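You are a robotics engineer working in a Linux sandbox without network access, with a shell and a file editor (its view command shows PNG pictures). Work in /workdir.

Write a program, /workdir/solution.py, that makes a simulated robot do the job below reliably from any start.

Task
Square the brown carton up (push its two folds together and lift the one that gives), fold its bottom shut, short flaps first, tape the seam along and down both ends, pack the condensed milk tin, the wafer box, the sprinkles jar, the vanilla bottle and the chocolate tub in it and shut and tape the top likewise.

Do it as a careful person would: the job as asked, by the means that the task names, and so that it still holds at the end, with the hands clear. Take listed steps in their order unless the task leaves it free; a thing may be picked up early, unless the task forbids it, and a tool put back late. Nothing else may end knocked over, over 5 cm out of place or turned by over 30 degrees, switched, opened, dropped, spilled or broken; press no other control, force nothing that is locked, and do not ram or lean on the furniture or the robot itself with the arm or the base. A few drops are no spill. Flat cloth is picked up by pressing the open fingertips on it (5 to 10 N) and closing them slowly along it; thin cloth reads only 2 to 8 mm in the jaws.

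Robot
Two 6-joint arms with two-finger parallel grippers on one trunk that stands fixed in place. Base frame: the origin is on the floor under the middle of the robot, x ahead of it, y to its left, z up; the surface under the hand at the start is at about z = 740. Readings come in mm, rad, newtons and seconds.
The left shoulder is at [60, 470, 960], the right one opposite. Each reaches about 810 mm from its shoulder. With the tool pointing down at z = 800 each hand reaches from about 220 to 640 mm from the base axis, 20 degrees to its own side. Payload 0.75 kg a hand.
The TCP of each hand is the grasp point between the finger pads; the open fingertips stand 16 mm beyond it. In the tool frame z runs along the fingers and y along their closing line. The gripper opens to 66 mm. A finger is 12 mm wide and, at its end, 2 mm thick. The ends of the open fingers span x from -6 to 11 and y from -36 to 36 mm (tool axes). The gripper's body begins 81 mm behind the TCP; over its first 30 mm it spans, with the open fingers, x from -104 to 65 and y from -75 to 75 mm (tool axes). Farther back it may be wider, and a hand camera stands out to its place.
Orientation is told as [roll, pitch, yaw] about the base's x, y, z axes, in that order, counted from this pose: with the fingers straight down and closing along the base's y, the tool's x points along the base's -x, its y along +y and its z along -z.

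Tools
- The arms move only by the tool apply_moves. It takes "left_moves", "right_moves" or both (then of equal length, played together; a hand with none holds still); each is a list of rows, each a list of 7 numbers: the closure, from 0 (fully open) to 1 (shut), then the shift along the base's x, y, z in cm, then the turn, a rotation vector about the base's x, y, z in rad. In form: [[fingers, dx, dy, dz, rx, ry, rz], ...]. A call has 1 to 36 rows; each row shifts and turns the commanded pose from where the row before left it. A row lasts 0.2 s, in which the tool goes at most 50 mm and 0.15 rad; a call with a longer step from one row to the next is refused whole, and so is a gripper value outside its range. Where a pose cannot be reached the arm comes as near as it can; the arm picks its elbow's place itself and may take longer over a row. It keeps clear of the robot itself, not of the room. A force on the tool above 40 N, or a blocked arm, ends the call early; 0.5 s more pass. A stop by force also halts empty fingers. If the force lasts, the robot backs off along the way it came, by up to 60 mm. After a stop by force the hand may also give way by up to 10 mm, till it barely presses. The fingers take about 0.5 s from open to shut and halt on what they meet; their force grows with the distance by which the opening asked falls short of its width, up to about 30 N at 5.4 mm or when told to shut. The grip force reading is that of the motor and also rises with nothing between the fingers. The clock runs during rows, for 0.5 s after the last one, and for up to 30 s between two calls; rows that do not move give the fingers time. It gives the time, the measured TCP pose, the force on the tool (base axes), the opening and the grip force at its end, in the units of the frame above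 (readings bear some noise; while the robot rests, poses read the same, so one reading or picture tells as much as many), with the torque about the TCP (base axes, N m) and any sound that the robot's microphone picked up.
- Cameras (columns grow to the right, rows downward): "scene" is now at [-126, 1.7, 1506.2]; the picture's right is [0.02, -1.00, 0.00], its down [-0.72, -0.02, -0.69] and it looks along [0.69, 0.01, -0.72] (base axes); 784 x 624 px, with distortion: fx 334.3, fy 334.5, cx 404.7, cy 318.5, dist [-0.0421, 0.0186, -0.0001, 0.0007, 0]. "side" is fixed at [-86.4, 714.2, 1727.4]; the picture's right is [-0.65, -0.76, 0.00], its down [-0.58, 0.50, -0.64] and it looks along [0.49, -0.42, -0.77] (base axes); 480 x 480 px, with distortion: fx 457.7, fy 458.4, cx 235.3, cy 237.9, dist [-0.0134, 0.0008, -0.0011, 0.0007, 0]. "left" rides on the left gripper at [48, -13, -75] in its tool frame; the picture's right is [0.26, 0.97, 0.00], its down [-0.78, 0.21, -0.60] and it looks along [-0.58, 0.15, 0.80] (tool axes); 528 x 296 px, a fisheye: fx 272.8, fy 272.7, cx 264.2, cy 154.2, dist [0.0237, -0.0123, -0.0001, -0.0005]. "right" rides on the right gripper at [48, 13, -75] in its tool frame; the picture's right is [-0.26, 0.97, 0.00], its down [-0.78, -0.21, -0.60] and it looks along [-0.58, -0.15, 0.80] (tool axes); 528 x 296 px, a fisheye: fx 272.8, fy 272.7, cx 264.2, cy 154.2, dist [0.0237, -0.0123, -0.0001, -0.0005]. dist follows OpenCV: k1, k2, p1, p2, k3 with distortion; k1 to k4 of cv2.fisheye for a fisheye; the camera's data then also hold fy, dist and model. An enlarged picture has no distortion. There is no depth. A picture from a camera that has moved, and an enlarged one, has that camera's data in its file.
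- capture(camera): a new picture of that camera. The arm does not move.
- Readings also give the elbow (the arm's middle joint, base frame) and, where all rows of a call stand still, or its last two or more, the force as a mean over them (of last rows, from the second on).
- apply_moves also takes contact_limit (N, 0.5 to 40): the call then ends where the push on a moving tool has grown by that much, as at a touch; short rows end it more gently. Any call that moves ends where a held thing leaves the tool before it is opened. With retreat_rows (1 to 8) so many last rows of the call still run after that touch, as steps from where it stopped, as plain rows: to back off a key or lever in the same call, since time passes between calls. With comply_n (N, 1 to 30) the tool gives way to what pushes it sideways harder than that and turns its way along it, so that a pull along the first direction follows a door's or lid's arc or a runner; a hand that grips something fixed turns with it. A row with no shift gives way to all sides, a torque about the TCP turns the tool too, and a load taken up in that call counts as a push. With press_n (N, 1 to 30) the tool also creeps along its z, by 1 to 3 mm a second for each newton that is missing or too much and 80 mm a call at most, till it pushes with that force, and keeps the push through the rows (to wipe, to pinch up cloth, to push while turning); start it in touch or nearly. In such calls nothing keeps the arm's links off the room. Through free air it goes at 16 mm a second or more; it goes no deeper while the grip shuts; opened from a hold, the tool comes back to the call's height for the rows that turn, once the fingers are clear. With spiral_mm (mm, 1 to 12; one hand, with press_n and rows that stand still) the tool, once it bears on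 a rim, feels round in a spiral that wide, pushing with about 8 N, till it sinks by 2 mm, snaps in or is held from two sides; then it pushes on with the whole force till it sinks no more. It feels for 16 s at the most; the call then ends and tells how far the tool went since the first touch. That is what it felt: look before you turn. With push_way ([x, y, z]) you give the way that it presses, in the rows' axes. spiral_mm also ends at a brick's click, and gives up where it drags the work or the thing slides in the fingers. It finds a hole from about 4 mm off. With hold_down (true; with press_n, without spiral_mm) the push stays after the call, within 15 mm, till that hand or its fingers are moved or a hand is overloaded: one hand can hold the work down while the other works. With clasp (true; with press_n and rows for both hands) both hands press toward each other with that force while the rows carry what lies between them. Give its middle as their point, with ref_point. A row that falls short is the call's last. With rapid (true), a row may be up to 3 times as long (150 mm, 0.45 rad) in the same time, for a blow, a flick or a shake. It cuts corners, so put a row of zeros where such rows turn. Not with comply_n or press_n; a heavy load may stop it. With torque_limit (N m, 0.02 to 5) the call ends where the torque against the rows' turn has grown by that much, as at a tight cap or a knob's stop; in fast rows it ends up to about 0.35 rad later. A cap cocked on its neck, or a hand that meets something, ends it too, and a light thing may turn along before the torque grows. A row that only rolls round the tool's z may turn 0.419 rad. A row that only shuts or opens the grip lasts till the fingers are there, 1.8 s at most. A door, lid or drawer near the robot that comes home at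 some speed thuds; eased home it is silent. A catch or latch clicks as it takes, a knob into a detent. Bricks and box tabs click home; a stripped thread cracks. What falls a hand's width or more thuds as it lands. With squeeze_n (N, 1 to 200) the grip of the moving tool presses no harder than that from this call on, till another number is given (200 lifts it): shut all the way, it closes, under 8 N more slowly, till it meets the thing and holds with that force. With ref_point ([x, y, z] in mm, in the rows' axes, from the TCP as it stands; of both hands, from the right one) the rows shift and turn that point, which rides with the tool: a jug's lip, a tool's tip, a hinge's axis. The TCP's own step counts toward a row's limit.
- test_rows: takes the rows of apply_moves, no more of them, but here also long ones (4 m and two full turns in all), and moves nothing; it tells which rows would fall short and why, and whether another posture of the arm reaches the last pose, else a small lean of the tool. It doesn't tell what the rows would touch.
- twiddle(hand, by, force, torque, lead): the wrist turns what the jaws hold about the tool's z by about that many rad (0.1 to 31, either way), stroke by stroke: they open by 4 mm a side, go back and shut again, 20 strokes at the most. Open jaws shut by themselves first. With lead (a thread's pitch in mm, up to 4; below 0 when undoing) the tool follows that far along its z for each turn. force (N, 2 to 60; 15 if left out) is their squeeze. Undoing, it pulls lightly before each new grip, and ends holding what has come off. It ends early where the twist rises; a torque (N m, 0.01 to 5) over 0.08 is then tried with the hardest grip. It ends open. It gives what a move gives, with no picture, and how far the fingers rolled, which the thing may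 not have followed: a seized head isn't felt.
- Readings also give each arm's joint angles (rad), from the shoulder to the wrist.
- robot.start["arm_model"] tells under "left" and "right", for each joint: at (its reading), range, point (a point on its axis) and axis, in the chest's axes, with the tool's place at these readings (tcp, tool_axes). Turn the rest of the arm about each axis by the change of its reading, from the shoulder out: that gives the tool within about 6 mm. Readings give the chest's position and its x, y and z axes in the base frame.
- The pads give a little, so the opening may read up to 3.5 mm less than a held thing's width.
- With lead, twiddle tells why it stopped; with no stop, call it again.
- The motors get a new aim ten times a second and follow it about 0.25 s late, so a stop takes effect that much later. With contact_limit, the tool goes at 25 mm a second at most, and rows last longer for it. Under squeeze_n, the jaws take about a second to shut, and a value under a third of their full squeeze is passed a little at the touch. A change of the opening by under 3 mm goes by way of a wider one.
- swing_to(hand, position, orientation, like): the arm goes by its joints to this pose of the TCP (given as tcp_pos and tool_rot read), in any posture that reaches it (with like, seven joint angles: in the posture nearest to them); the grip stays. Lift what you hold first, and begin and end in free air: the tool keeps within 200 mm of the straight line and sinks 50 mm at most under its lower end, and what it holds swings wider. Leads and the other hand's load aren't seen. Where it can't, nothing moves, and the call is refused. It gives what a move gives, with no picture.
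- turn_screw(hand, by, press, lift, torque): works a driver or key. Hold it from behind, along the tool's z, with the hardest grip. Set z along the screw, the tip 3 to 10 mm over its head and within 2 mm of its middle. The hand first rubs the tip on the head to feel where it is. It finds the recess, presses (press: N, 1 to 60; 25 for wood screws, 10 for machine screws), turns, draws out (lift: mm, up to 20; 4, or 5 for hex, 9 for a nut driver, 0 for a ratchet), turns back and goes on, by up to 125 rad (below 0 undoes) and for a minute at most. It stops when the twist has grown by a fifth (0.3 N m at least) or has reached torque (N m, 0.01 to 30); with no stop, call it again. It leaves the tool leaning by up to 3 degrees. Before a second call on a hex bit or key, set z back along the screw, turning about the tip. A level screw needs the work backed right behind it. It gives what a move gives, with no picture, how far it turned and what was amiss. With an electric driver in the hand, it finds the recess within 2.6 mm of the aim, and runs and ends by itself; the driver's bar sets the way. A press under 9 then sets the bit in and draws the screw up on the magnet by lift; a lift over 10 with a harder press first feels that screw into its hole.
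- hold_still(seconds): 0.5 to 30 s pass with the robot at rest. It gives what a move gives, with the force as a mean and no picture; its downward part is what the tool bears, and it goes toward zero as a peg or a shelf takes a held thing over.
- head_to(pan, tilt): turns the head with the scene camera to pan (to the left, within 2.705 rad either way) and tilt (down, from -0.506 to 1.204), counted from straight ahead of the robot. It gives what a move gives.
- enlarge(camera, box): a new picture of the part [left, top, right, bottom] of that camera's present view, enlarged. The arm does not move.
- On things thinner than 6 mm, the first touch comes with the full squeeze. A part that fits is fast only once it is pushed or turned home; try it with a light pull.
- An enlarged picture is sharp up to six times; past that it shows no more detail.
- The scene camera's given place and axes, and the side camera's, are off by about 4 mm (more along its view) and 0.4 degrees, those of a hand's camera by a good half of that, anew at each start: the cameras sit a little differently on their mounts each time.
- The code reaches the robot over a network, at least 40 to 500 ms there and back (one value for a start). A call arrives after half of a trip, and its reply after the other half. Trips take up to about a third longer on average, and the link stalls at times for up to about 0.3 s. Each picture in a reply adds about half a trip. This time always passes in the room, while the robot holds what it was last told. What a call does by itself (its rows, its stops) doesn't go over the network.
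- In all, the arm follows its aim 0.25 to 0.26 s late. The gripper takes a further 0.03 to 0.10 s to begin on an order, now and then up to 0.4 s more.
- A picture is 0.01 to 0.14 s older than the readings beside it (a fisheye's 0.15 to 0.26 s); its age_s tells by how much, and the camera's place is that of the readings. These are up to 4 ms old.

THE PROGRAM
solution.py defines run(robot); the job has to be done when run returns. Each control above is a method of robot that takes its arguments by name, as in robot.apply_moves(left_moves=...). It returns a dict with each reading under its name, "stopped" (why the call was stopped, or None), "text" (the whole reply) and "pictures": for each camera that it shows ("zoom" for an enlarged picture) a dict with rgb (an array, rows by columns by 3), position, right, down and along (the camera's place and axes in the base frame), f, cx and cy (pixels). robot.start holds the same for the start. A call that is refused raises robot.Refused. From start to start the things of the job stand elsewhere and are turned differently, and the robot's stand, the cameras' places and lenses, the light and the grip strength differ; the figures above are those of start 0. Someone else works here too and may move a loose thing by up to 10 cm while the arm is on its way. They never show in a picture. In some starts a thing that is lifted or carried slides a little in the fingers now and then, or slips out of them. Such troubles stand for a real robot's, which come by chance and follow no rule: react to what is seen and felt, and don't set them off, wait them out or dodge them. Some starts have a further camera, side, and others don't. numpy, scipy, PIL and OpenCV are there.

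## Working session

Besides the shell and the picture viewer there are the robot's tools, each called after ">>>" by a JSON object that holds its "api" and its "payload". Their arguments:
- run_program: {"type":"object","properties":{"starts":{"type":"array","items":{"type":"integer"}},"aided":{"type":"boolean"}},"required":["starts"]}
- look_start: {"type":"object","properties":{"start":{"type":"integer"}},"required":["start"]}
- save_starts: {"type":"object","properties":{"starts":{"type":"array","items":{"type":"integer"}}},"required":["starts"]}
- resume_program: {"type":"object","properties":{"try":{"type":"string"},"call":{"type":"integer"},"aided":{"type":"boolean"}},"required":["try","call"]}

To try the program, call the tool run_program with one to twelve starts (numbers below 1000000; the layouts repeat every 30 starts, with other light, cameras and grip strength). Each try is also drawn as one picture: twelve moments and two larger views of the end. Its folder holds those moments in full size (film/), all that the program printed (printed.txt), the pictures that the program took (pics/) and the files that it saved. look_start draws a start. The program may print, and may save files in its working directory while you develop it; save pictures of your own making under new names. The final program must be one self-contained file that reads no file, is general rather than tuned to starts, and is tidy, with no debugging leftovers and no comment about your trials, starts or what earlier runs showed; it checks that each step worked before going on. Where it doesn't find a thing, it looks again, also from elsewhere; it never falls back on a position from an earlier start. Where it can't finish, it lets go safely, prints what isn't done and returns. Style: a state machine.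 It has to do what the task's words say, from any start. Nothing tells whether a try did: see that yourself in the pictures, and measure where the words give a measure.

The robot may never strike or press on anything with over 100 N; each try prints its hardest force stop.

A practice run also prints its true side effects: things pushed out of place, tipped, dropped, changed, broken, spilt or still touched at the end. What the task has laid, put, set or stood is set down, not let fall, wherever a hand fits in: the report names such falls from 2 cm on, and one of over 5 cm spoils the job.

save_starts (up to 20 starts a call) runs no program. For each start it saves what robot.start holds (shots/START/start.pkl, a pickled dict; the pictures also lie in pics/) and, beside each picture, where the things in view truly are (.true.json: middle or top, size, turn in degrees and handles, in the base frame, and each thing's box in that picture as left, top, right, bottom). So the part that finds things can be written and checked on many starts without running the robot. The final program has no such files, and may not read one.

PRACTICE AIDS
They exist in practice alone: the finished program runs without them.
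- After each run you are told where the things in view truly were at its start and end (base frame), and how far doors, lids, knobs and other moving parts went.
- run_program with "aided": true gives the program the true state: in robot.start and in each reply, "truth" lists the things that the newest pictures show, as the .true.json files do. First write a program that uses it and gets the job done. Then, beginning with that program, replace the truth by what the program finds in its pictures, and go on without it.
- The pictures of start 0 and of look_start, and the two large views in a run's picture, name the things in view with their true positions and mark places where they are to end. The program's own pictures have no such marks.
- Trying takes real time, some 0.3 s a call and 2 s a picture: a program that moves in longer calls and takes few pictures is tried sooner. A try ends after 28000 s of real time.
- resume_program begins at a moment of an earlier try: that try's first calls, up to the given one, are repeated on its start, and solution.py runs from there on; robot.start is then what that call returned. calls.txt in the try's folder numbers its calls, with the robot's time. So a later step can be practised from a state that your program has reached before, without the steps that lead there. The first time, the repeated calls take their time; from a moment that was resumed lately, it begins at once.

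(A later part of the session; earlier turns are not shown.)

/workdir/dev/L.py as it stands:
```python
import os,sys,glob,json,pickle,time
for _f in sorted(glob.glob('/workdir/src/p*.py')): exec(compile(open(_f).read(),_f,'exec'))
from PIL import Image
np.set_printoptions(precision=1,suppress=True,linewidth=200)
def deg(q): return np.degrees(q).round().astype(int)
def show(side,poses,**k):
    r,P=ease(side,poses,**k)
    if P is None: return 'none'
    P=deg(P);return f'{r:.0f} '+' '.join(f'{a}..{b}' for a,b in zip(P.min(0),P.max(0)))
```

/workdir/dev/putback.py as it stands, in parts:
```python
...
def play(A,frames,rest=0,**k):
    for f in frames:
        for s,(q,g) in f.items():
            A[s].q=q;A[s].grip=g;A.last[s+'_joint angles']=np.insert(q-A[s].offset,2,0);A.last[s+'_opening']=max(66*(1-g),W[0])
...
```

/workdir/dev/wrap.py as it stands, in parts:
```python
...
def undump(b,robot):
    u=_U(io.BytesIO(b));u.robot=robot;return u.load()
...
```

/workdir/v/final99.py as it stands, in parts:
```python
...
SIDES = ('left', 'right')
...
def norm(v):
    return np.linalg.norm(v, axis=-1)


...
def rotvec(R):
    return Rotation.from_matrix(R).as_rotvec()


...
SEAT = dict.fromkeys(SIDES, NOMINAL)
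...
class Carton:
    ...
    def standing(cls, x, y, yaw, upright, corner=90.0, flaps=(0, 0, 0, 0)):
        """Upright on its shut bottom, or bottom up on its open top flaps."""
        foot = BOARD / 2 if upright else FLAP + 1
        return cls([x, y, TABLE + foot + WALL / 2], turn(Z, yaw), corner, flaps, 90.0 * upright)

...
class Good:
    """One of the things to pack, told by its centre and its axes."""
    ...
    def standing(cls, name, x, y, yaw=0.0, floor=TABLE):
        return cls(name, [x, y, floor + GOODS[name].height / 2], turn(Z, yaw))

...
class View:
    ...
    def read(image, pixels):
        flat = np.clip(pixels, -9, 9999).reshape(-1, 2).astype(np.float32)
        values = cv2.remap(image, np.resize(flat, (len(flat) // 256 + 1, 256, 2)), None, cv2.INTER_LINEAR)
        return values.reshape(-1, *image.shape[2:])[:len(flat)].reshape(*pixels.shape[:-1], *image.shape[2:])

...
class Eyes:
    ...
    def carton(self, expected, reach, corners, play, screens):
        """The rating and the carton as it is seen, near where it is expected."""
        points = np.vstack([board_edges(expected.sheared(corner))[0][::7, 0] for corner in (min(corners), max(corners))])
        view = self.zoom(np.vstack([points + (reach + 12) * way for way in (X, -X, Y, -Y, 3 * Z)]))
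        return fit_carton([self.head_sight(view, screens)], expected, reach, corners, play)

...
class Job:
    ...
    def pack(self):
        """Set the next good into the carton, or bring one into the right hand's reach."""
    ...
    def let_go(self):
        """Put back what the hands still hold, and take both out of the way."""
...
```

View /workdir/v/a.jpg

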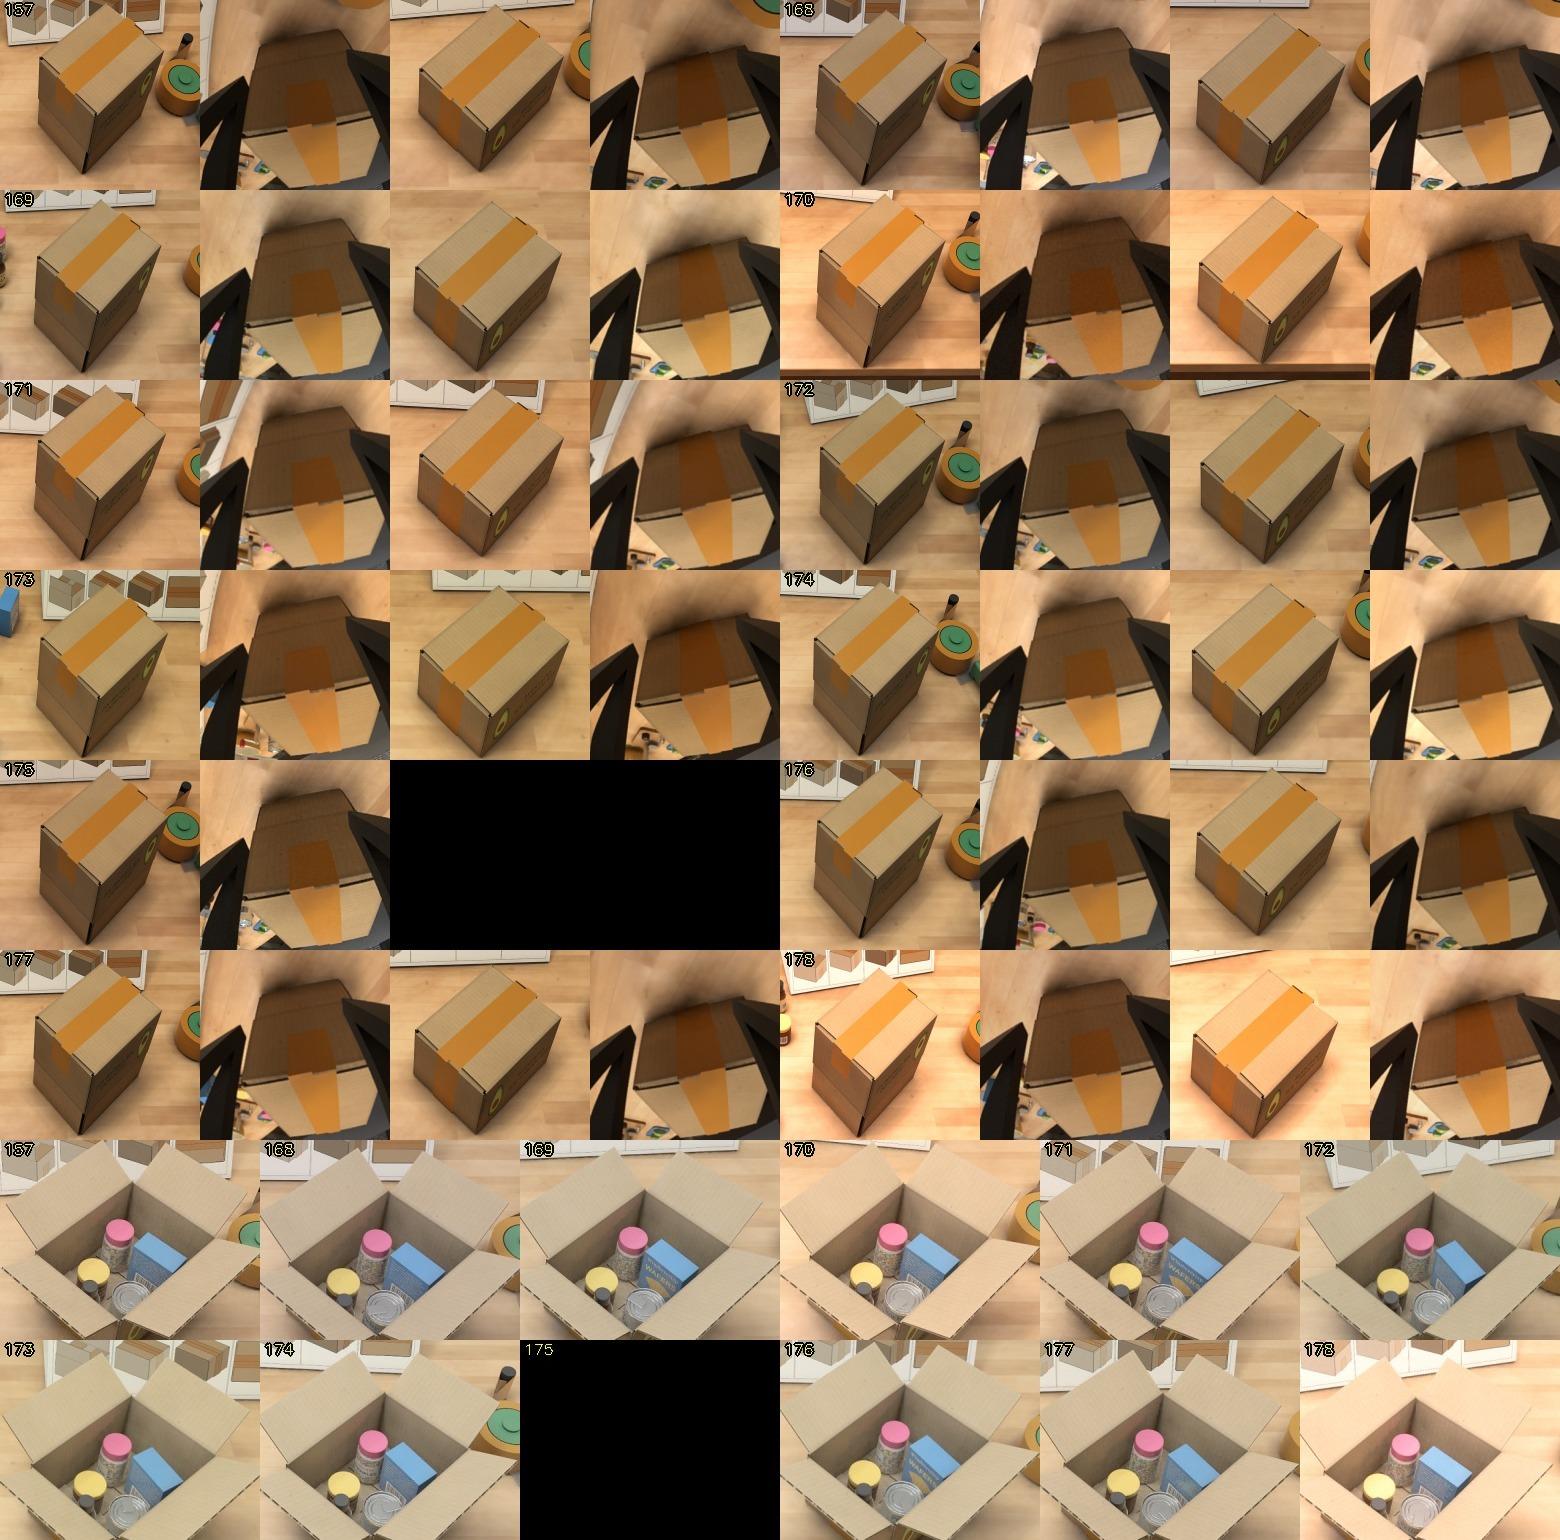

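```bash
cd /workdir && sed '/^fs=sorted/,$d' dev/putback.py > dev/putback2.py && cat >> dev/putback2.py <<'E'
f=sorted(glob.glob('/workdir/runs/088*/m*_pack_*'))[0];old=sys.argv[1]=='old'
for x,y,yaw in ((283,146,60),(283,146,70),(280,146,80),(290,140,50),(283,135,60)):
    J,name,se,GA[:]=undump(open(f,'rb').read(),None);SEAT.update(se);n='wafer box'
    g0=Good.standing(n,x,y,yaw);J.goods={n:g0};J.arms.last={};W[0]=0;J.vain_tries=[]
    for s in SIDES: play(J.arms,[{s:(J.arms[s].q,J.arms[s].grip)}])
    FAIL[0]=1
    try: J.pack();P('nothing');continue
    except Trouble as e:
        if str(e)!='injected': P('other',e);continue
    g,grip=J.carried;sk=np.degrees(norm(rotvec(grip.skew)));side=[s for s in SIDES if J.arms[s].held]
    if old: J.carried=g0,grip
    try: J.let_go();out='ok'
    except Trouble as e: out=str(e)+(' (holding)' if J.carried else '')
    P(sys.argv[1],x,y,yaw,side,'skew%.0f'%sk,out,flush=True)
E
timeout 120 python3 dev/putback2.py old > v/pb0.txt 2>&1 & timeout 120 python3 dev/putback2.py new > v/pb1.txt 2>&1; wait; cat v/pb0.txt v/pb1.txt; dev/final; diff v/final99.py solution.py; cp solution.py v/final101.py; rm -rf v/src101; cp -r src v/src101
```

```text
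  2471  16644 129613 solution.py
2461:            print(f'{state.__name__}: {trouble}')
2469:        print('Not done: ' + '; '.join(job.undone()) + '.')
2471:        print('The carton is packed, shut and taped.')
2250c2250
<         arms[side].held, self.carried = [held_balls(good, grip)], (good, grip)
---
>         arms[side].held, self.carried = [held_balls(good, grip)], (gripped(good, grip, stroke[1]), grip)
2290c2290
<         """Lower a held good from a height onto a place and let go. One that has slid down to its lid hangs lower."""
---
>         """Lower a held good from a height onto a place and let go. One that has slid in the fingers, as to its lid, hangs lower."""
2301c2301,2302
<         if over_rim and arms.pose(side)[0][2] > stroke[2][0][2] + 20:
---
>         longest_slide = kind.depth + TIP[2]
>         if over_rim and arms.pose(side)[0][2] > stroke[2][0][2] + longest_slide + 6:
```

```bash
cd /workdir && uptime; ps aux --sort=-%cpu | head -4 | cut -c1-150; sed -i '1i import faulthandler;faulthandler.dump_traceback_later(35,exit=True)' dev/putback2.py; time python3 dev/putback2.py old 2>&1 | tail -16
```

```text
 20:13:17 up  8:14,  0 users,  load average: 1.50, 1.05, 0.61
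USER       PID %CPU %MEM    VSZ   RSS TTY      STAT START   TIME COMMAND
root         1  0.5  0.3  66332 13808 ?        S<Ll 11:59   2:41 /process_api --firecracker-init --addr 0.0.0.0:2024 --max-ws-buffer-size 32768 --bloc
root       448  0.4  0.0      0     0 ?        I    11:59   2:21 [kdamond.0]
Timeout (0:00:35)!
Thread 0x00007fa69e91d780 (most recent call first):
  File "/workdir/src/p0.py", line 49 in turn
  File "/workdir/src/p1.py", line 44 in forward
  File "/workdir/src/p1.py", line 76 in torques
  File "/workdir/src/p1.py", line 125 in ease
  File "/workdir/src/p5.py", line 591 in shift_good
  File "/workdir/src/p5.py", line 603 in bring_near
  File "/workdir/src/p5.py", line 700 in pack
  File "/workdir/dev/putback2.py", line 25 in <module>
real	0m35.023s
user	0m35.135s
sys	0m0.082s
```

```bash
cd /workdir && ls runs/088*/m*_pack_* | head -2; sed -i "s#runs/088\*/m\*_pack_\*#runs/086*/m*_pack_*#; s#J.goods={n:g0};#P('packed',list(J.packed));J.packed={};J.goods={n:g0};#; s#later(35#later(70#" dev/putback2.py; python3 dev/putback2.py old > v/pb0.txt 2>&1 & python3 dev/putback2.py new > v/pb1.txt 2>&1; wait; grep -hv "^packed" v/pb0.txt v/pb1.txt; python3 - <<'E'
exec(open('/workdir/dev/S.py').read())
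f=sorted(glob.glob('/workdir/runs/088*/m*_pack_*'))[0];J=undump(open(f,'rb').read(),None)[0];print(f,list(J.packed),J.carton.flaps,J.carton.pose)
E
```

```text
runs/088_start132/m26_pack_576.5.pkl
runs/088_start132/m27_pack_619.6.pkl
Timeout (0:01:10)!
Thread 0x00007fd1e2f40780 (most recent call first):
  File "/workdir/src/p5.py", line 590 in shift_good
  File "/workdir/src/p5.py", line 603 in bring_near
  File "/workdir/src/p5.py", line 700 in pack
  File "/workdir/dev/putback2.py", line 25 in <module>
Timeout (0:01:10)!
Thread 0x00007ff3d914a780 (most recent call first):
  File "/workdir/src/p0.py", line 41 in unit
  File "/workdir/src/p0.py", line 46 in turn
  File "/workdir/src/p1.py", line 40 in forward
  File "/workdir/src/p1.py", line 76 in torques
  File "/workdir/src/p1.py", line 125 in ease
  File "/workdir/src/p5.py", line 591 in shift_good
  File "/workdir/src/p5.py", line 603 in bring_near
  File "/workdir/src/p5.py", line 700 in pack
  File "/workdir/dev/putback2.py", line 25 in <module>
/workdir/runs/088_start132/m26_pack_576.5.pkl [] [-62.5 -57.5 -57.5 -60. ] [ 393.5 -132.2  -47.4]
```

```bash
cd /workdir && sed -i "s#^for x,y,yaw in#Job.bring_near=lambda *a:False\nfor x,y,yaw in#; s#later(70#later(40#" dev/putback2.py; python3 dev/putback2.py old > v/pb0.txt 2>&1 & python3 dev/putback2.py new > v/pb1.txt 2>&1; wait; grep -hv "^packed" v/pb0.txt v/pb1.txt; cmp solution.py v/final101.py && echo final-form
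```

```text
nothing
nothing
nothing
nothing
old 283 135 60 ['right'] skew0 ok
nothing
nothing
nothing
nothing
new 283 135 60 ['right'] skew0 ok
final-form
```

```bash
cd /workdir && cmp solution.py v/final101.py && echo final-form && sed -i "s#^for x,y,yaw in .*#for x,y,yaw in itertools.product((283,295),(128,134,139,143),(45,65,85,105)):#; s#later(40#later(100#" dev/putback2.py; python3 dev/putback2.py old > v/pb0.txt 2>&1 & python3 dev/putback2.py new > v/pb1.txt 2>&1; wait; grep -h "^old\|^new\|^other" v/pb0.txt v/pb1.txt | grep -v "skew0 ok"
```

```text
final-form
old 283 128 65 ['right'] skew13 ok
old 283 128 105 ['right'] skew26 ok
old 283 134 45 ['right'] skew13 ok
old 283 134 65 ['right'] skew13 ok
old 283 134 105 ['right'] skew26 the right hand cannot reach [284. 131. 869.]
old 295 128 45 ['right'] skew13 ok
old 295 128 65 ['right'] skew13 the right arm cannot follow its stroke (holding)
old 295 128 85 ['right'] skew26 ok
old 295 128 105 ['right'] skew26 the right hand cannot reach [296. 125. 869.]
old 295 134 45 ['right'] skew13 the right hand cannot reach [293. 132. 869.]
old 295 134 65 ['right'] skew13 the right arm cannot follow its stroke (holding)
old 295 134 85 ['right'] skew26 the right hand cannot reach [295. 131. 869.]
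new 283 128 65 ['right'] skew13 ok
new 283 128 105 ['right'] skew26 ok
new 283 134 45 ['right'] skew13 ok
new 283 134 65 ['right'] skew13 ok
new 283 134 105 ['right'] skew26 ok
new 295 128 45 ['right'] skew13 ok
new 295 128 65 ['right'] skew13 ok
new 295 128 85 ['right'] skew26 ok
new 295 128 105 ['right'] skew26 ok
new 295 134 45 ['right'] skew13 ok
new 295 134 65 ['right'] skew13 ok
new 295 134 85 ['right'] skew26 ok
```

>>> {"api": "run_program", "payload": {"starts": [175,179,180,181,182,183,184,185,186,187,188,189]}}

```text
start 175: the program ran to its end; ended at 1022 s after 486 calls; force stops 0; side effects: none; picture: runs/101_start175/film.png
truly, at the start (base frame, mm): brown carton middle [493.0, -50.0, 742.0], turned -79.0 degrees; condensed milk tin middle [440.0, 148.0, 773.0], turned -115.0 degrees; brown carton inside top [445.0, -60.0, 818.0], turned -79.0 degrees; wafer box middle [325.0, 127.0, 780.0], turned 40.0 degrees; sprinkles jar middle [526.0, 190.0, 777.0], turned 83.0 degrees; vanilla bottle middle [578.0, 126.0, 781.0], turned -131.0 degrees; chocolate tub middle [639.0, 236.0, 767.0], turned 42.0 degrees; brown carton left bottom flap middle [400.0, -43.0, 748.0], turned to 0.0 degrees (shut 90.0, open 0.0); brown carton front bottom flap middle [401.0, -68.0, 742.0], turned to 0.0 degrees (shut 90.0, open 0.0); brown carton back bottom flap middle [430.0, -215.0, 751.0], turned to 0.0 degrees (shut 90.0, open 0.0); brown carton left wall middle [489.0, -26.0, 748.0], turned to 2.0 degrees (shut 90.0, open 0.0); brown carton back wall middle [522.0, -197.0, 751.0], turned to 178.0 degrees (shut 90.0, open 0.0); coil spring middle [423.0, 276.0, 762.0], turned -90.0 degrees; crank paddle middle [460.0, 356.0, 800.0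], turned 0.0 degrees; avocado wedge middle [332.0, 306.0, 756.0], turned -84.0 degrees; lock knob middle [477.0, 276.0, 761.0], turned -90.0 degrees
truly, at the end (base frame, mm): brown carton middle [458.0, -69.0, 797.0], turned -44.0 degrees; condensed milk tin middle [352.0, -135.0, 780.0], turned 92.0 degrees; brown carton inside top [406.0, -124.0, 748.0], turned -44.0 degrees; wafer box middle [419.0, -179.0, 787.0], turned -139.0 degrees; sprinkles jar middle [460.0, -124.0, 785.0], turned 154.0 degrees; vanilla bottle middle [356.0, -75.0, 788.0], turned 34.0 degrees; push pop tube middle [319.0, -622.0, 777.0], turned -90.0 degrees; push pop lid middle [311.0, -536.0, 749.0], turned -90.0 degrees; avocado cube middle [332.0, 364.0, 756.0], turned -96.0 degrees; crank paddle middle [460.0, 356.0, 800.0], turned 0.0 degrees; push pop tube middle [401.0, -622.0, 777.0], turned -90.0 degrees; push pop lid middle [398.0, -536.0, 749.0], turned -90.0 degrees; avocado wedge middle [332.0, 306.0, 756.0], turned -84.0 degrees; blue tasting dish middle [332.0, 335.0, 744.0], turned -90.0 degrees; plunger middle [330.0, -741.0, 780.0], turned -90.0 degrees; yellow pudding basin middle [465.0, 510.0, 776.0], turned -90.0 degrees
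truly, parts that move: brown carton left bottom flap turns from 90 (shut) to 0 (open) degrees: 0 at the start, 0 to 100.4 on the way, 89.7 at the end; brown carton front bottom flap turns from 90 (shut) to 0 (open) degrees: 0 at the start, -3.9 to 90.4 on the way, 90 at the end; brown carton back bottom flap turns from 90 (shut) to 0 (open) degrees: 0 at the start, -9.6 to 90.6 on the way, 90 at the end; brown carton left wall turns from 90 (shut) to 0 (open) degrees: 2 at the start, 2 to 93.8 on the way, 87.4 at the end; brown carton back wall turns from 90 (shut) to 0 (open) degrees: 178 at the start, 86.2 to 178 on the way, 92.6 at the end; brown carton left top flap turns from 90 (shut) to 0 (open) degrees: 0 at the start, -61.5 to 100.2 on the way, 90 at the end; brown carton front top flap turns from 90 (shut) to 0 (open) degrees: 0 at the start, -59.4 to 90.6 on the way, 90.3 at the end; brown carton back top flap turns from 90 (shut) to 0 (open) degrees: 0 at the start, -61.3 to 90.3 on the way, 90.2 at the end
The carton is packed, shut and taped.

start 179: the program ran to its end; ended at 992 s after 509 calls; force stops 0; side effects: none; picture: runs/101_start179/film.png
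truly, at the start (base frame, mm): brown carton middle [363.0, -129.0, 742.0], turned -72.0 degrees; condensed milk tin middle [319.0, 149.0, 773.0], turned -17.0 degrees; brown carton inside top [316.0, -144.0, 818.0], turned -72.0 degrees; wafer box middle [651.0, 114.0, 780.0], turned 141.0 degrees; sprinkles jar middle [385.0, 46.0, 777.0], turned 156.0 degrees; vanilla bottle middle [535.0, -24.0, 781.0], turned 106.0 degrees; chocolate tub middle [463.0, 153.0, 767.0], turned 158.0 degrees; coil spring middle [373.0, 226.0, 762.0], turned -90.0 degrees; lock knob middle [427.0, 226.0, 761.0], turned -90.0 degrees; avocado wedge middle [282.0, 256.0, 756.0], turned -84.0 degrees; crank paddle middle [410.0, 306.0, 800.0], turned 0.0 degrees; oak peg board middle [400.0, 278.0, 757.0], turned -90.0 degrees; blue tasting dish middle [282.0, 285.0, 744.0], turned -90.0 degrees; avocado cube middle [282.0, 314.0, 756.0], turned -96.0 degrees; brown carton back wall middle [409.0, -272.0, 751.0], turned to 178.0 degrees (shut 90.0, open 0.0); brown carton back bottom flap middle [320.0, -301.0, 751.0], turned to 0.0 degrees (shut 90.0, open 0.0)
truly, at the end (base frame, mm): brown carton middle [458.0, -116.0, 797.0], turned -47.0 degrees; condensed milk tin middle [349.0, -178.0, 780.0], turned -57.0 degrees; brown carton inside top [402.0, -168.0, 748.0], turned -47.0 degrees; wafer box middle [413.0, -222.0, 787.0], turned 43.0 degrees; sprinkles jar middle [459.0, -174.0, 785.0], turned 174.0 degrees; vanilla bottle middle [352.0, -120.0, 788.0], turned -164.0 degrees; chocolate tub middle [401.0, -123.0, 774.0], turned 103.0 degrees; push pop lid middle [261.0, -586.0, 749.0], turned -90.0 degrees; crank paddle middle [410.0, 306.0, 800.0], turned 0.0 degrees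; yellow pudding basin middle [415.0, 460.0, 776.0], turned -90.0 degrees; avocado cube middle [282.0, 314.0, 756.0], turned -96.0 degrees; push pop lid middle [348.0, -586.0, 749.0], turned -90.0 degrees; push pop tube middle [269.0, -672.0, 777.0], turned -90.0 degrees; push pop tube middle [351.0, -672.0, 777.0], turned -90.0 degrees; green tape gun middle [419.0, -442.0, 769.0], turned -1.0 degrees; blue tasting dish middle [282.0, 285.0, 744.0], turned -90.0 degrees
truly, parts that move: brown carton back wall turns from 90 (shut) to 0 (open) degrees: 178 at the start, 86.2 to 178 on the way, 92.6 at the end; brown carton back bottom flap turns from 90 (shut) to 0 (open) degrees: 0 at the start, -9.8 to 90.6 on the way, 90 at the end; brown carton left wall turns from 90 (shut) to 0 (open) degrees: 2 at the start, 2 to 93.8 on the way, 87.4 at the end; brown carton right wall turns from 90 (shut) to 0 (open) degrees: 2 at the start, 2 to 93.8 on the way, 87.4 at the end; brown carton left bottom flap turns from 90 (shut) to 0 (open) degrees: 0 at the start, 0 to 99.9 on the way, 89.7 at the end; brown carton front bottom flap turns from 90 (shut) to 0 (open) degrees: 0 at the start, -4.1 to 90.3 on the way, 90 at the end; brown carton left top flap turns from 90 (shut) to 0 (open) degrees: 0 at the start, -61.8 to 98.9 on the way, 90 at the end; brown carton front top flap turns from 90 (shut) to 0 (open) degrees: 0 at the start, -59 to 90.3 on the way, 90.3 at the end
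The carton is packed, shut and taped.

start 180: the program ran to its end; ended at 927 s after 473 calls; force stops 0; side effects: none; picture: runs/101_start180/film.png
truly, at the start (base frame, mm): brown carton middle [493.0, -44.0, 742.0], turned -94.0 degrees; condensed milk tin middle [359.0, 206.0, 773.0], turned -3.0 degrees; brown carton inside top [444.0, -40.0, 818.0], turned -94.0 degrees; wafer box middle [442.0, 154.0, 780.0], turned 74.0 degrees; sprinkles jar middle [618.0, 145.0, 777.0], turned -4.0 degrees; vanilla bottle middle [548.0, 144.0, 781.0], turned 172.0 degrees; chocolate tub middle [643.0, 233.0, 767.0], turned 63.0 degrees; coil spring middle [423.0, 276.0, 762.0], turned -90.0 degrees; avocado wedge middle [332.0, 306.0, 756.0], turned -84.0 degrees; lock knob middle [477.0, 276.0, 761.0], turned -90.0 degrees; crank paddle middle [460.0, 356.0, 800.0], turned 0.0 degrees; blue tasting dish middle [332.0, 335.0, 744.0], turned -90.0 degrees; oak peg board middle [450.0, 328.0, 757.0], turned -90.0 degrees; avocado cube middle [332.0, 364.0, 756.0], turned -96.0 degrees; brown carton left bottom flap middle [405.0, -12.0, 748.0], turned to 0.0 degrees (shut 90.0, open 0.0); brown carton front bottom flap middle [399.0, -36.0, 742.0], turned to 0.0 degrees (shut 90.0, open 0.0)
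truly, at the end (base frame, mm): brown carton middle [454.0, -93.0, 797.0], turned -46.0 degrees; condensed milk tin middle [346.0, -154.0, 780.0], turned -60.0 degrees; brown carton inside top [398.0, -146.0, 748.0], turned -46.0 degrees; sprinkles jar middle [454.0, -146.0, 785.0], turned -110.0 degrees; vanilla bottle middle [348.0, -93.0, 788.0], turned -158.0 degrees; chocolate tub middle [397.0, -104.0, 774.0], turned -113.0 degrees; push pop tube middle [319.0, -622.0, 777.0], turned -90.0 degrees; push pop lid middle [311.0, -536.0, 749.0], turned -90.0 degrees; avocado cube middle [332.0, 364.0, 756.0], turned -96.0 degrees; push pop tube middle [401.0, -622.0, 777.0], turned -90.0 degrees; crank paddle middle [460.0, 356.0, 800.0], turned 0.0 degrees; push pop lid middle [398.0, -536.0, 749.0], turned -90.0 degrees; avocado wedge middle [332.0, 306.0, 756.0], turned -84.0 degrees; blue tasting dish middle [332.0, 335.0, 744.0], turned -90.0 degrees; plunger middle [330.0, -740.0, 780.0], turned -90.0 degrees; yellow pudding basin middle [465.0, 510.0, 776.0], turned -90.0 degrees
truly, parts that move: brown carton left bottom flap turns from 90 (shut) to 0 (open) degrees: 0 at the start, 0 to 100.4 on the way, 89.7 at the end; brown carton front bottom flap turns from 90 (shut) to 0 (open) degrees: 0 at the start, -3.8 to 90.3 on the way, 90 at the end; brown carton back bottom flap turns from 90 (shut) to 0 (open) degrees: 0 at the start, -10.6 to 90.6 on the way, 90 at the end; brown carton right bottom flap turns from 90 (shut) to 0 (open) degrees: -0 at the start, -0 to 100.3 on the way, 89.7 at the end; brown carton left wall turns from 90 (shut) to 0 (open) degrees: 2 at the start, 2 to 94.1 on the way, 87.4 at the end; brown carton back wall turns from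 90 (shut) to 0 (open) degrees: 178 at the start, 85.9 to 178 on the way, 92.6 at the end; brown carton left top flap turns from 90 (shut) to 0 (open) degrees: 0 at the start, -62 to 99.5 on the way, 90 at the end; brown carton front top flap turns from 90 (shut) to 0 (open) degrees: 0 at the start, -58.4 to 90.5 on the way, 90.3 at the end
The carton is packed, shut and taped.

start 181: the program ran to its end; ended at 1112 s after 545 calls; force stops 0; side effects: none; picture: runs/101_start181/film.png
truly, at the start (base frame, mm): brown carton middle [422.0, -45.0, 742.0], turned -80.0 degrees; condensed milk tin middle [437.0, 135.0, 773.0], turned -3.0 degrees; brown carton inside top [373.0, -54.0, 818.0], turned -80.0 degrees; wafer box middle [653.0, 193.0, 780.0], turned -96.0 degrees; sprinkles jar middle [348.0, 119.0, 777.0], turned 158.0 degrees; vanilla bottle middle [570.0, 190.0, 781.0], turned 19.0 degrees; chocolate tub middle [590.0, 112.0, 767.0], turned -88.0 degrees; brown carton left bottom flap middle [329.0, -37.0, 748.0], turned to 0.0 degrees (shut 90.0, open 0.0); brown carton front bottom flap middle [329.0, -62.0, 742.0], turned to 0.0 degrees (shut 90.0, open 0.0); brown carton left wall middle [417.0, -21.0, 748.0], turned to 2.0 degrees (shut 90.0, open 0.0); brown carton back bottom flap middle [356.0, -210.0, 751.0], turned to 0.0 degrees (shut 90.0, open 0.0); brown carton back wall middle [449.0, -193.0, 751.0], turned to 178.0 degrees (shut 90.0, open 0.0); brown carton left top flap middle [506.0, -5.0, 748.0], turned to 0.0 degrees (shut 90.0, open 0.0); brown carton front top flap middle [514.0, -29.0, 742.0], turned to 0.0 degrees (shut 90.0, open 0.0); brown carton back top flap middle [541.0, -176.0, 751.0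], turned to 0.0 degrees (shut 90.0, open 0.0); yellow pudding basin middle [515.0, 510.0, 776.0], turned -90.0 degrees
truly, at the end (base frame, mm): brown carton middle [458.0, -109.0, 797.0], turned -48.0 degrees; condensed milk tin middle [346.0, -168.0, 780.0], turned 150.0 degrees; brown carton inside top [401.0, -160.0, 748.0], turned -48.0 degrees; wafer box middle [414.0, -215.0, 787.0], turned -149.0 degrees; sprinkles jar middle [457.0, -160.0, 785.0], turned 116.0 degrees; vanilla bottle middle [353.0, -111.0, 788.0], turned 91.0 degrees; chocolate tub middle [399.0, -117.0, 774.0], turned -180.0 degrees; push pop tube middle [369.0, -622.0, 777.0], turned -90.0 degrees; push pop lid middle [361.0, -536.0, 749.0], turned -90.0 degrees; avocado cube middle [382.0, 364.0, 756.0], turned -96.0 degrees; avocado wedge middle [382.0, 306.0, 756.0], turned -84.0 degrees; blue tasting dish middle [382.0, 335.0, 744.0], turned -90.0 degrees; plunger middle [380.0, -741.0, 780.0], turned -90.0 degrees; push pop tube middle [451.0, -622.0, 777.0], turned -90.0 degrees; push pop lid middle [448.0, -536.0, 749.0], turned -90.0 degrees; crank paddle middle [510.0, 356.0, 800.0], turned 0.0 degrees
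truly, parts that move: brown carton left bottom flap turns from 90 (shut) to 0 (open) degrees: 0 at the start, 0 to 101.4 on the way, 89.7 at the end; brown carton front bottom flap turns from 90 (shut) to 0 (open) degrees: 0 at the start, -3.8 to 90.5 on the way, 90 at the end; brown carton left wall turns from 90 (shut) to 0 (open) degrees: 2 at the start, 2 to 94.1 on the way, 87.4 at the end; brown carton back bottom flap turns from 90 (shut) to 0 (open) degrees: 0 at the start, -9.7 to 90.6 on the way, 90 at the end; brown carton back wall turns from 90 (shut) to 0 (open) degrees: 178 at the start, 85.9 to 178 on the way, 92.6 at the end; brown carton left top flap turns from 90 (shut) to 0 (open) degrees: 0 at the start, -62.7 to 100.1 on the way, 90 at the end; brown carton front top flap turns from 90 (shut) to 0 (open) degrees: 0 at the start, -59.4 to 90.6 on the way, 90.3 at the end; brown carton back top flap turns from 90 (shut) to 0 (open) degrees: 0 at the start, -60.8 to 90.3 on the way, 90.2 at the end
put_gun_back: right hand out of reach, approached as far as the arm can: row 3 (row 3: the arm can't take that pose from this posture; short by 17.0 mm and 0.035 rad)
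pack: the chocolate tub is not where it was
The carton is packed, shut and taped.

start 182: the program ran to its end; ended at 1086 s after 504 calls; force stops 0; side effects: none; picture: runs/101_start182/film.png
truly, at the start (base frame, mm): condensed milk tin middle [355.0, 120.0, 773.0], turned 112.0 degrees; brown carton inside top [338.0, -53.0, 818.0], turned -119.0 degrees; wafer box middle [512.0, 211.0, 780.0], turned 154.0 degrees; sprinkles jar middle [463.0, 132.0, 777.0], turned -156.0 degrees; vanilla bottle middle [530.0, 5.0, 781.0], turned 55.0 degrees; chocolate tub middle [623.0, 128.0, 767.0], turned 0.0 degrees; brown carton back wall middle [309.0, -208.0, 751.0], turned to 178.0 degrees (shut 90.0, open 0.0); brown carton left wall middle [393.0, -55.0, 748.0], turned to 2.0 degrees (shut 90.0, open 0.0); brown carton back bottom flap middle [227.0, -163.0, 751.0], turned to 0.0 degrees (shut 90.0, open 0.0); brown carton left bottom flap middle [314.0, -12.0, 748.0], turned to 0.0 degrees (shut 90.0, open 0.0); brown carton front bottom flap middle [299.0, -32.0, 742.0], turned to 0.0 degrees (shut 90.0, open 0.0); brown carton right wall middle [297.0, -231.0, 744.0], turned to 2.0 degrees (shut 90.0, open 0.0); brown carton back top flap middle [391.0, -254.0, 751.0], turned to 0.0 degrees (shut 90.0, open 0.0); brown carton right bottom flap middle [218.0, -187.0, 744.0], turned to -0.0 degrees (shut 90.0, open 0.0); brown carton left top flap middle [472.0, -98.0, 748.0], turned to 0.0 degrees (shut 90.0, open 0.0); brown carton front top flap middle [463.0, -122.0, 742.0], turned to 0.0 degrees (shut 90.0, open 0.0)
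truly, at the end (base frame, mm): brown carton middle [460.0, -110.0, 797.0], turned -46.0 degrees; condensed milk tin middle [354.0, -170.0, 780.0], turned 55.0 degrees; brown carton inside top [404.0, -163.0, 748.0], turned -46.0 degrees; wafer box middle [418.0, -219.0, 787.0], turned -135.0 degrees; sprinkles jar middle [463.0, -166.0, 785.0], turned 149.0 degrees; vanilla bottle middle [356.0, -117.0, 788.0], turned 57.0 degrees; chocolate tub middle [402.0, -120.0, 774.0], turned -55.0 degrees; push pop lid middle [261.0, -586.0, 749.0], turned -90.0 degrees; crank paddle middle [410.0, 306.0, 800.0], turned 0.0 degrees; yellow pudding basin middle [415.0, 460.0, 776.0], turned -90.0 degrees; push pop lid middle [348.0, -586.0, 749.0], turned -90.0 degrees; avocado cube middle [282.0, 314.0, 756.0], turned -96.0 degrees; push pop tube middle [269.0, -672.0, 777.0], turned -90.0 degrees; push pop tube middle [351.0, -672.0, 777.0], turned -90.0 degrees; green tape gun middle [428.0, -456.0, 769.0], turned 9.0 degrees; blue tasting dish middle [282.0, 285.0, 744.0], turned -90.0 degrees
truly, parts that move: brown carton back wall turns from 90 (shut) to 0 (open) degrees: 178 at the start, 86.1 to 178 on the way, 92.6 at the end; brown carton left wall turns from 90 (shut) to 0 (open) degrees: 2 at the start, 2 to 93.9 on the way, 87.4 at the end; brown carton back bottom flap turns from 90 (shut) to 0 (open) degrees: 0 at the start, -10.5 to 90.6 on the way, 90 at the end; brown carton left bottom flap turns from 90 (shut) to 0 (open) degrees: 0 at the start, 0 to 100.5 on the way, 89.7 at the end; brown carton front bottom flap turns from 90 (shut) to 0 (open) degrees: 0 at the start, -3.7 to 90.4 on the way, 90 at the end; brown carton right wall turns from 90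 (shut) to 0 (open) degrees: 2 at the start, 2 to 93.9 on the way, 87.4 at the end; brown carton back top flap turns from 90 (shut) to 0 (open) degrees: 0 at the start, -62.1 to 90.3 on the way, 90.2 at the end; brown carton right bottom flap turns from 90 (shut) to 0 (open) degrees: -0 at the start, -0 to 101.1 on the way, 89.7 at the end
The carton is packed, shut and taped.

start 183: the program ran to its end; ended at 968 s after 473 calls; force stops 0; side effects: none; picture: runs/101_start183/film.png
truly, at the start (base frame, mm): brown carton middle [413.0, -140.0, 742.0], turned -90.0 degrees; condensed milk tin middle [436.0, 93.0, 773.0], turned 4.0 degrees; brown carton inside top [364.0, -140.0, 818.0], turned -90.0 degrees; wafer box middle [639.0, 84.0, 780.0], turned 81.0 degrees; sprinkles jar middle [338.0, 6.0, 777.0], turned 114.0 degrees; vanilla bottle middle [551.0, 179.0, 781.0], turned 162.0 degrees; chocolate tub middle [529.0, 18.0, 767.0], turned 67.0 degrees; coil spring middle [423.0, 176.0, 762.0], turned -90.0 degrees; avocado wedge middle [332.0, 206.0, 756.0], turned -84.0 degrees; crank paddle middle [460.0, 256.0, 800.0], turned 0.0 degrees; lock knob middle [477.0, 176.0, 761.0], turned -90.0 degrees; blue tasting dish middle [332.0, 235.0, 744.0], turned -90.0 degrees; avocado cube middle [332.0, 264.0, 756.0], turned -96.0 degrees; brown carton back bottom flap middle [319.0, -290.0, 751.0], turned to 0.0 degrees (shut 90.0, open 0.0); brown carton back wall middle [413.0, -290.0, 751.0], turned to 178.0 degrees (shut 90.0, open 0.0); brown carton front bottom flap middle [319.0, -140.0, 742.0], turned to 0.0 degrees (shut 90.0, open 0.0)
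truly, at the end (base frame, mm): brown carton middle [461.0, -113.0, 797.0], turned -47.0 degrees; condensed milk tin middle [351.0, -174.0, 780.0], turned -147.0 degrees; brown carton inside top [406.0, -166.0, 748.0], turned -47.0 degrees; wafer box middle [413.0, -222.0, 787.0], turned -138.0 degrees; sprinkles jar middle [460.0, -171.0, 785.0], turned 128.0 degrees; vanilla bottle middle [354.0, -115.0, 788.0], turned -49.0 degrees; chocolate tub middle [400.0, -124.0, 774.0], turned 170.0 degrees; push pop lid middle [311.0, -636.0, 749.0], turned -90.0 degrees; yellow pudding basin middle [465.0, 410.0, 776.0], turned -90.0 degrees; push pop lid middle [398.0, -636.0, 749.0], turned -90.0 degrees; avocado cube middle [332.0, 264.0, 756.0], turned -96.0 degrees; green tape gun middle [452.0, -497.0, 769.0], turned 3.0 degrees; push pop tube middle [319.0, -722.0, 777.0], turned -90.0 degrees; crank paddle middle [460.0, 256.0, 800.0], turned 0.0 degrees; push pop tube middle [401.0, -722.0, 777.0], turned -90.0 degrees; blue tasting dish middle [332.0, 235.0, 744.0], turned -90.0 degrees
truly, parts that move: brown carton back bottom flap turns from 90 (shut) to 0 (open) degrees: 0 at the start, -10.2 to 90.6 on the way, 90 at the end; brown carton back wall turns from 90 (shut) to 0 (open) degrees: 178 at the start, 86.8 to 178 on the way, 92.6 at the end; brown carton front bottom flap turns from 90 (shut) to 0 (open) degrees: 0 at the start, -3.9 to 90.3 on the way, 90 at the end; brown carton left bottom flap turns from 90 (shut) to 0 (open) degrees: 0 at the start, 0 to 100.4 on the way, 89.7 at the end; brown carton right bottom flap turns from 90 (shut) to 0 (open) degrees: -0 at the start, -0.1 to 101 on the way, 89.7 at the end; brown carton left wall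 turns from 90 (shut) to 0 (open) degrees: 2 at the start, 2 to 93.2 on the way, 87.4 at the end; brown carton right wall turns from 90 (shut) to 0 (open) degrees: 2 at the start, 2 to 93.2 on the way, 87.4 at the end; brown carton back top flap turns from 90 (shut) to 0 (open) degrees: 0 at the start, -62.1 to 90.3 on the way, 90.2 at the end
The carton is packed, shut and taped.

start 184: the program ran to its end; ended at 1495 s after 667 calls; force stops 2, the hardest at 40 N; side effects: none; picture: runs/101_start184/film.png
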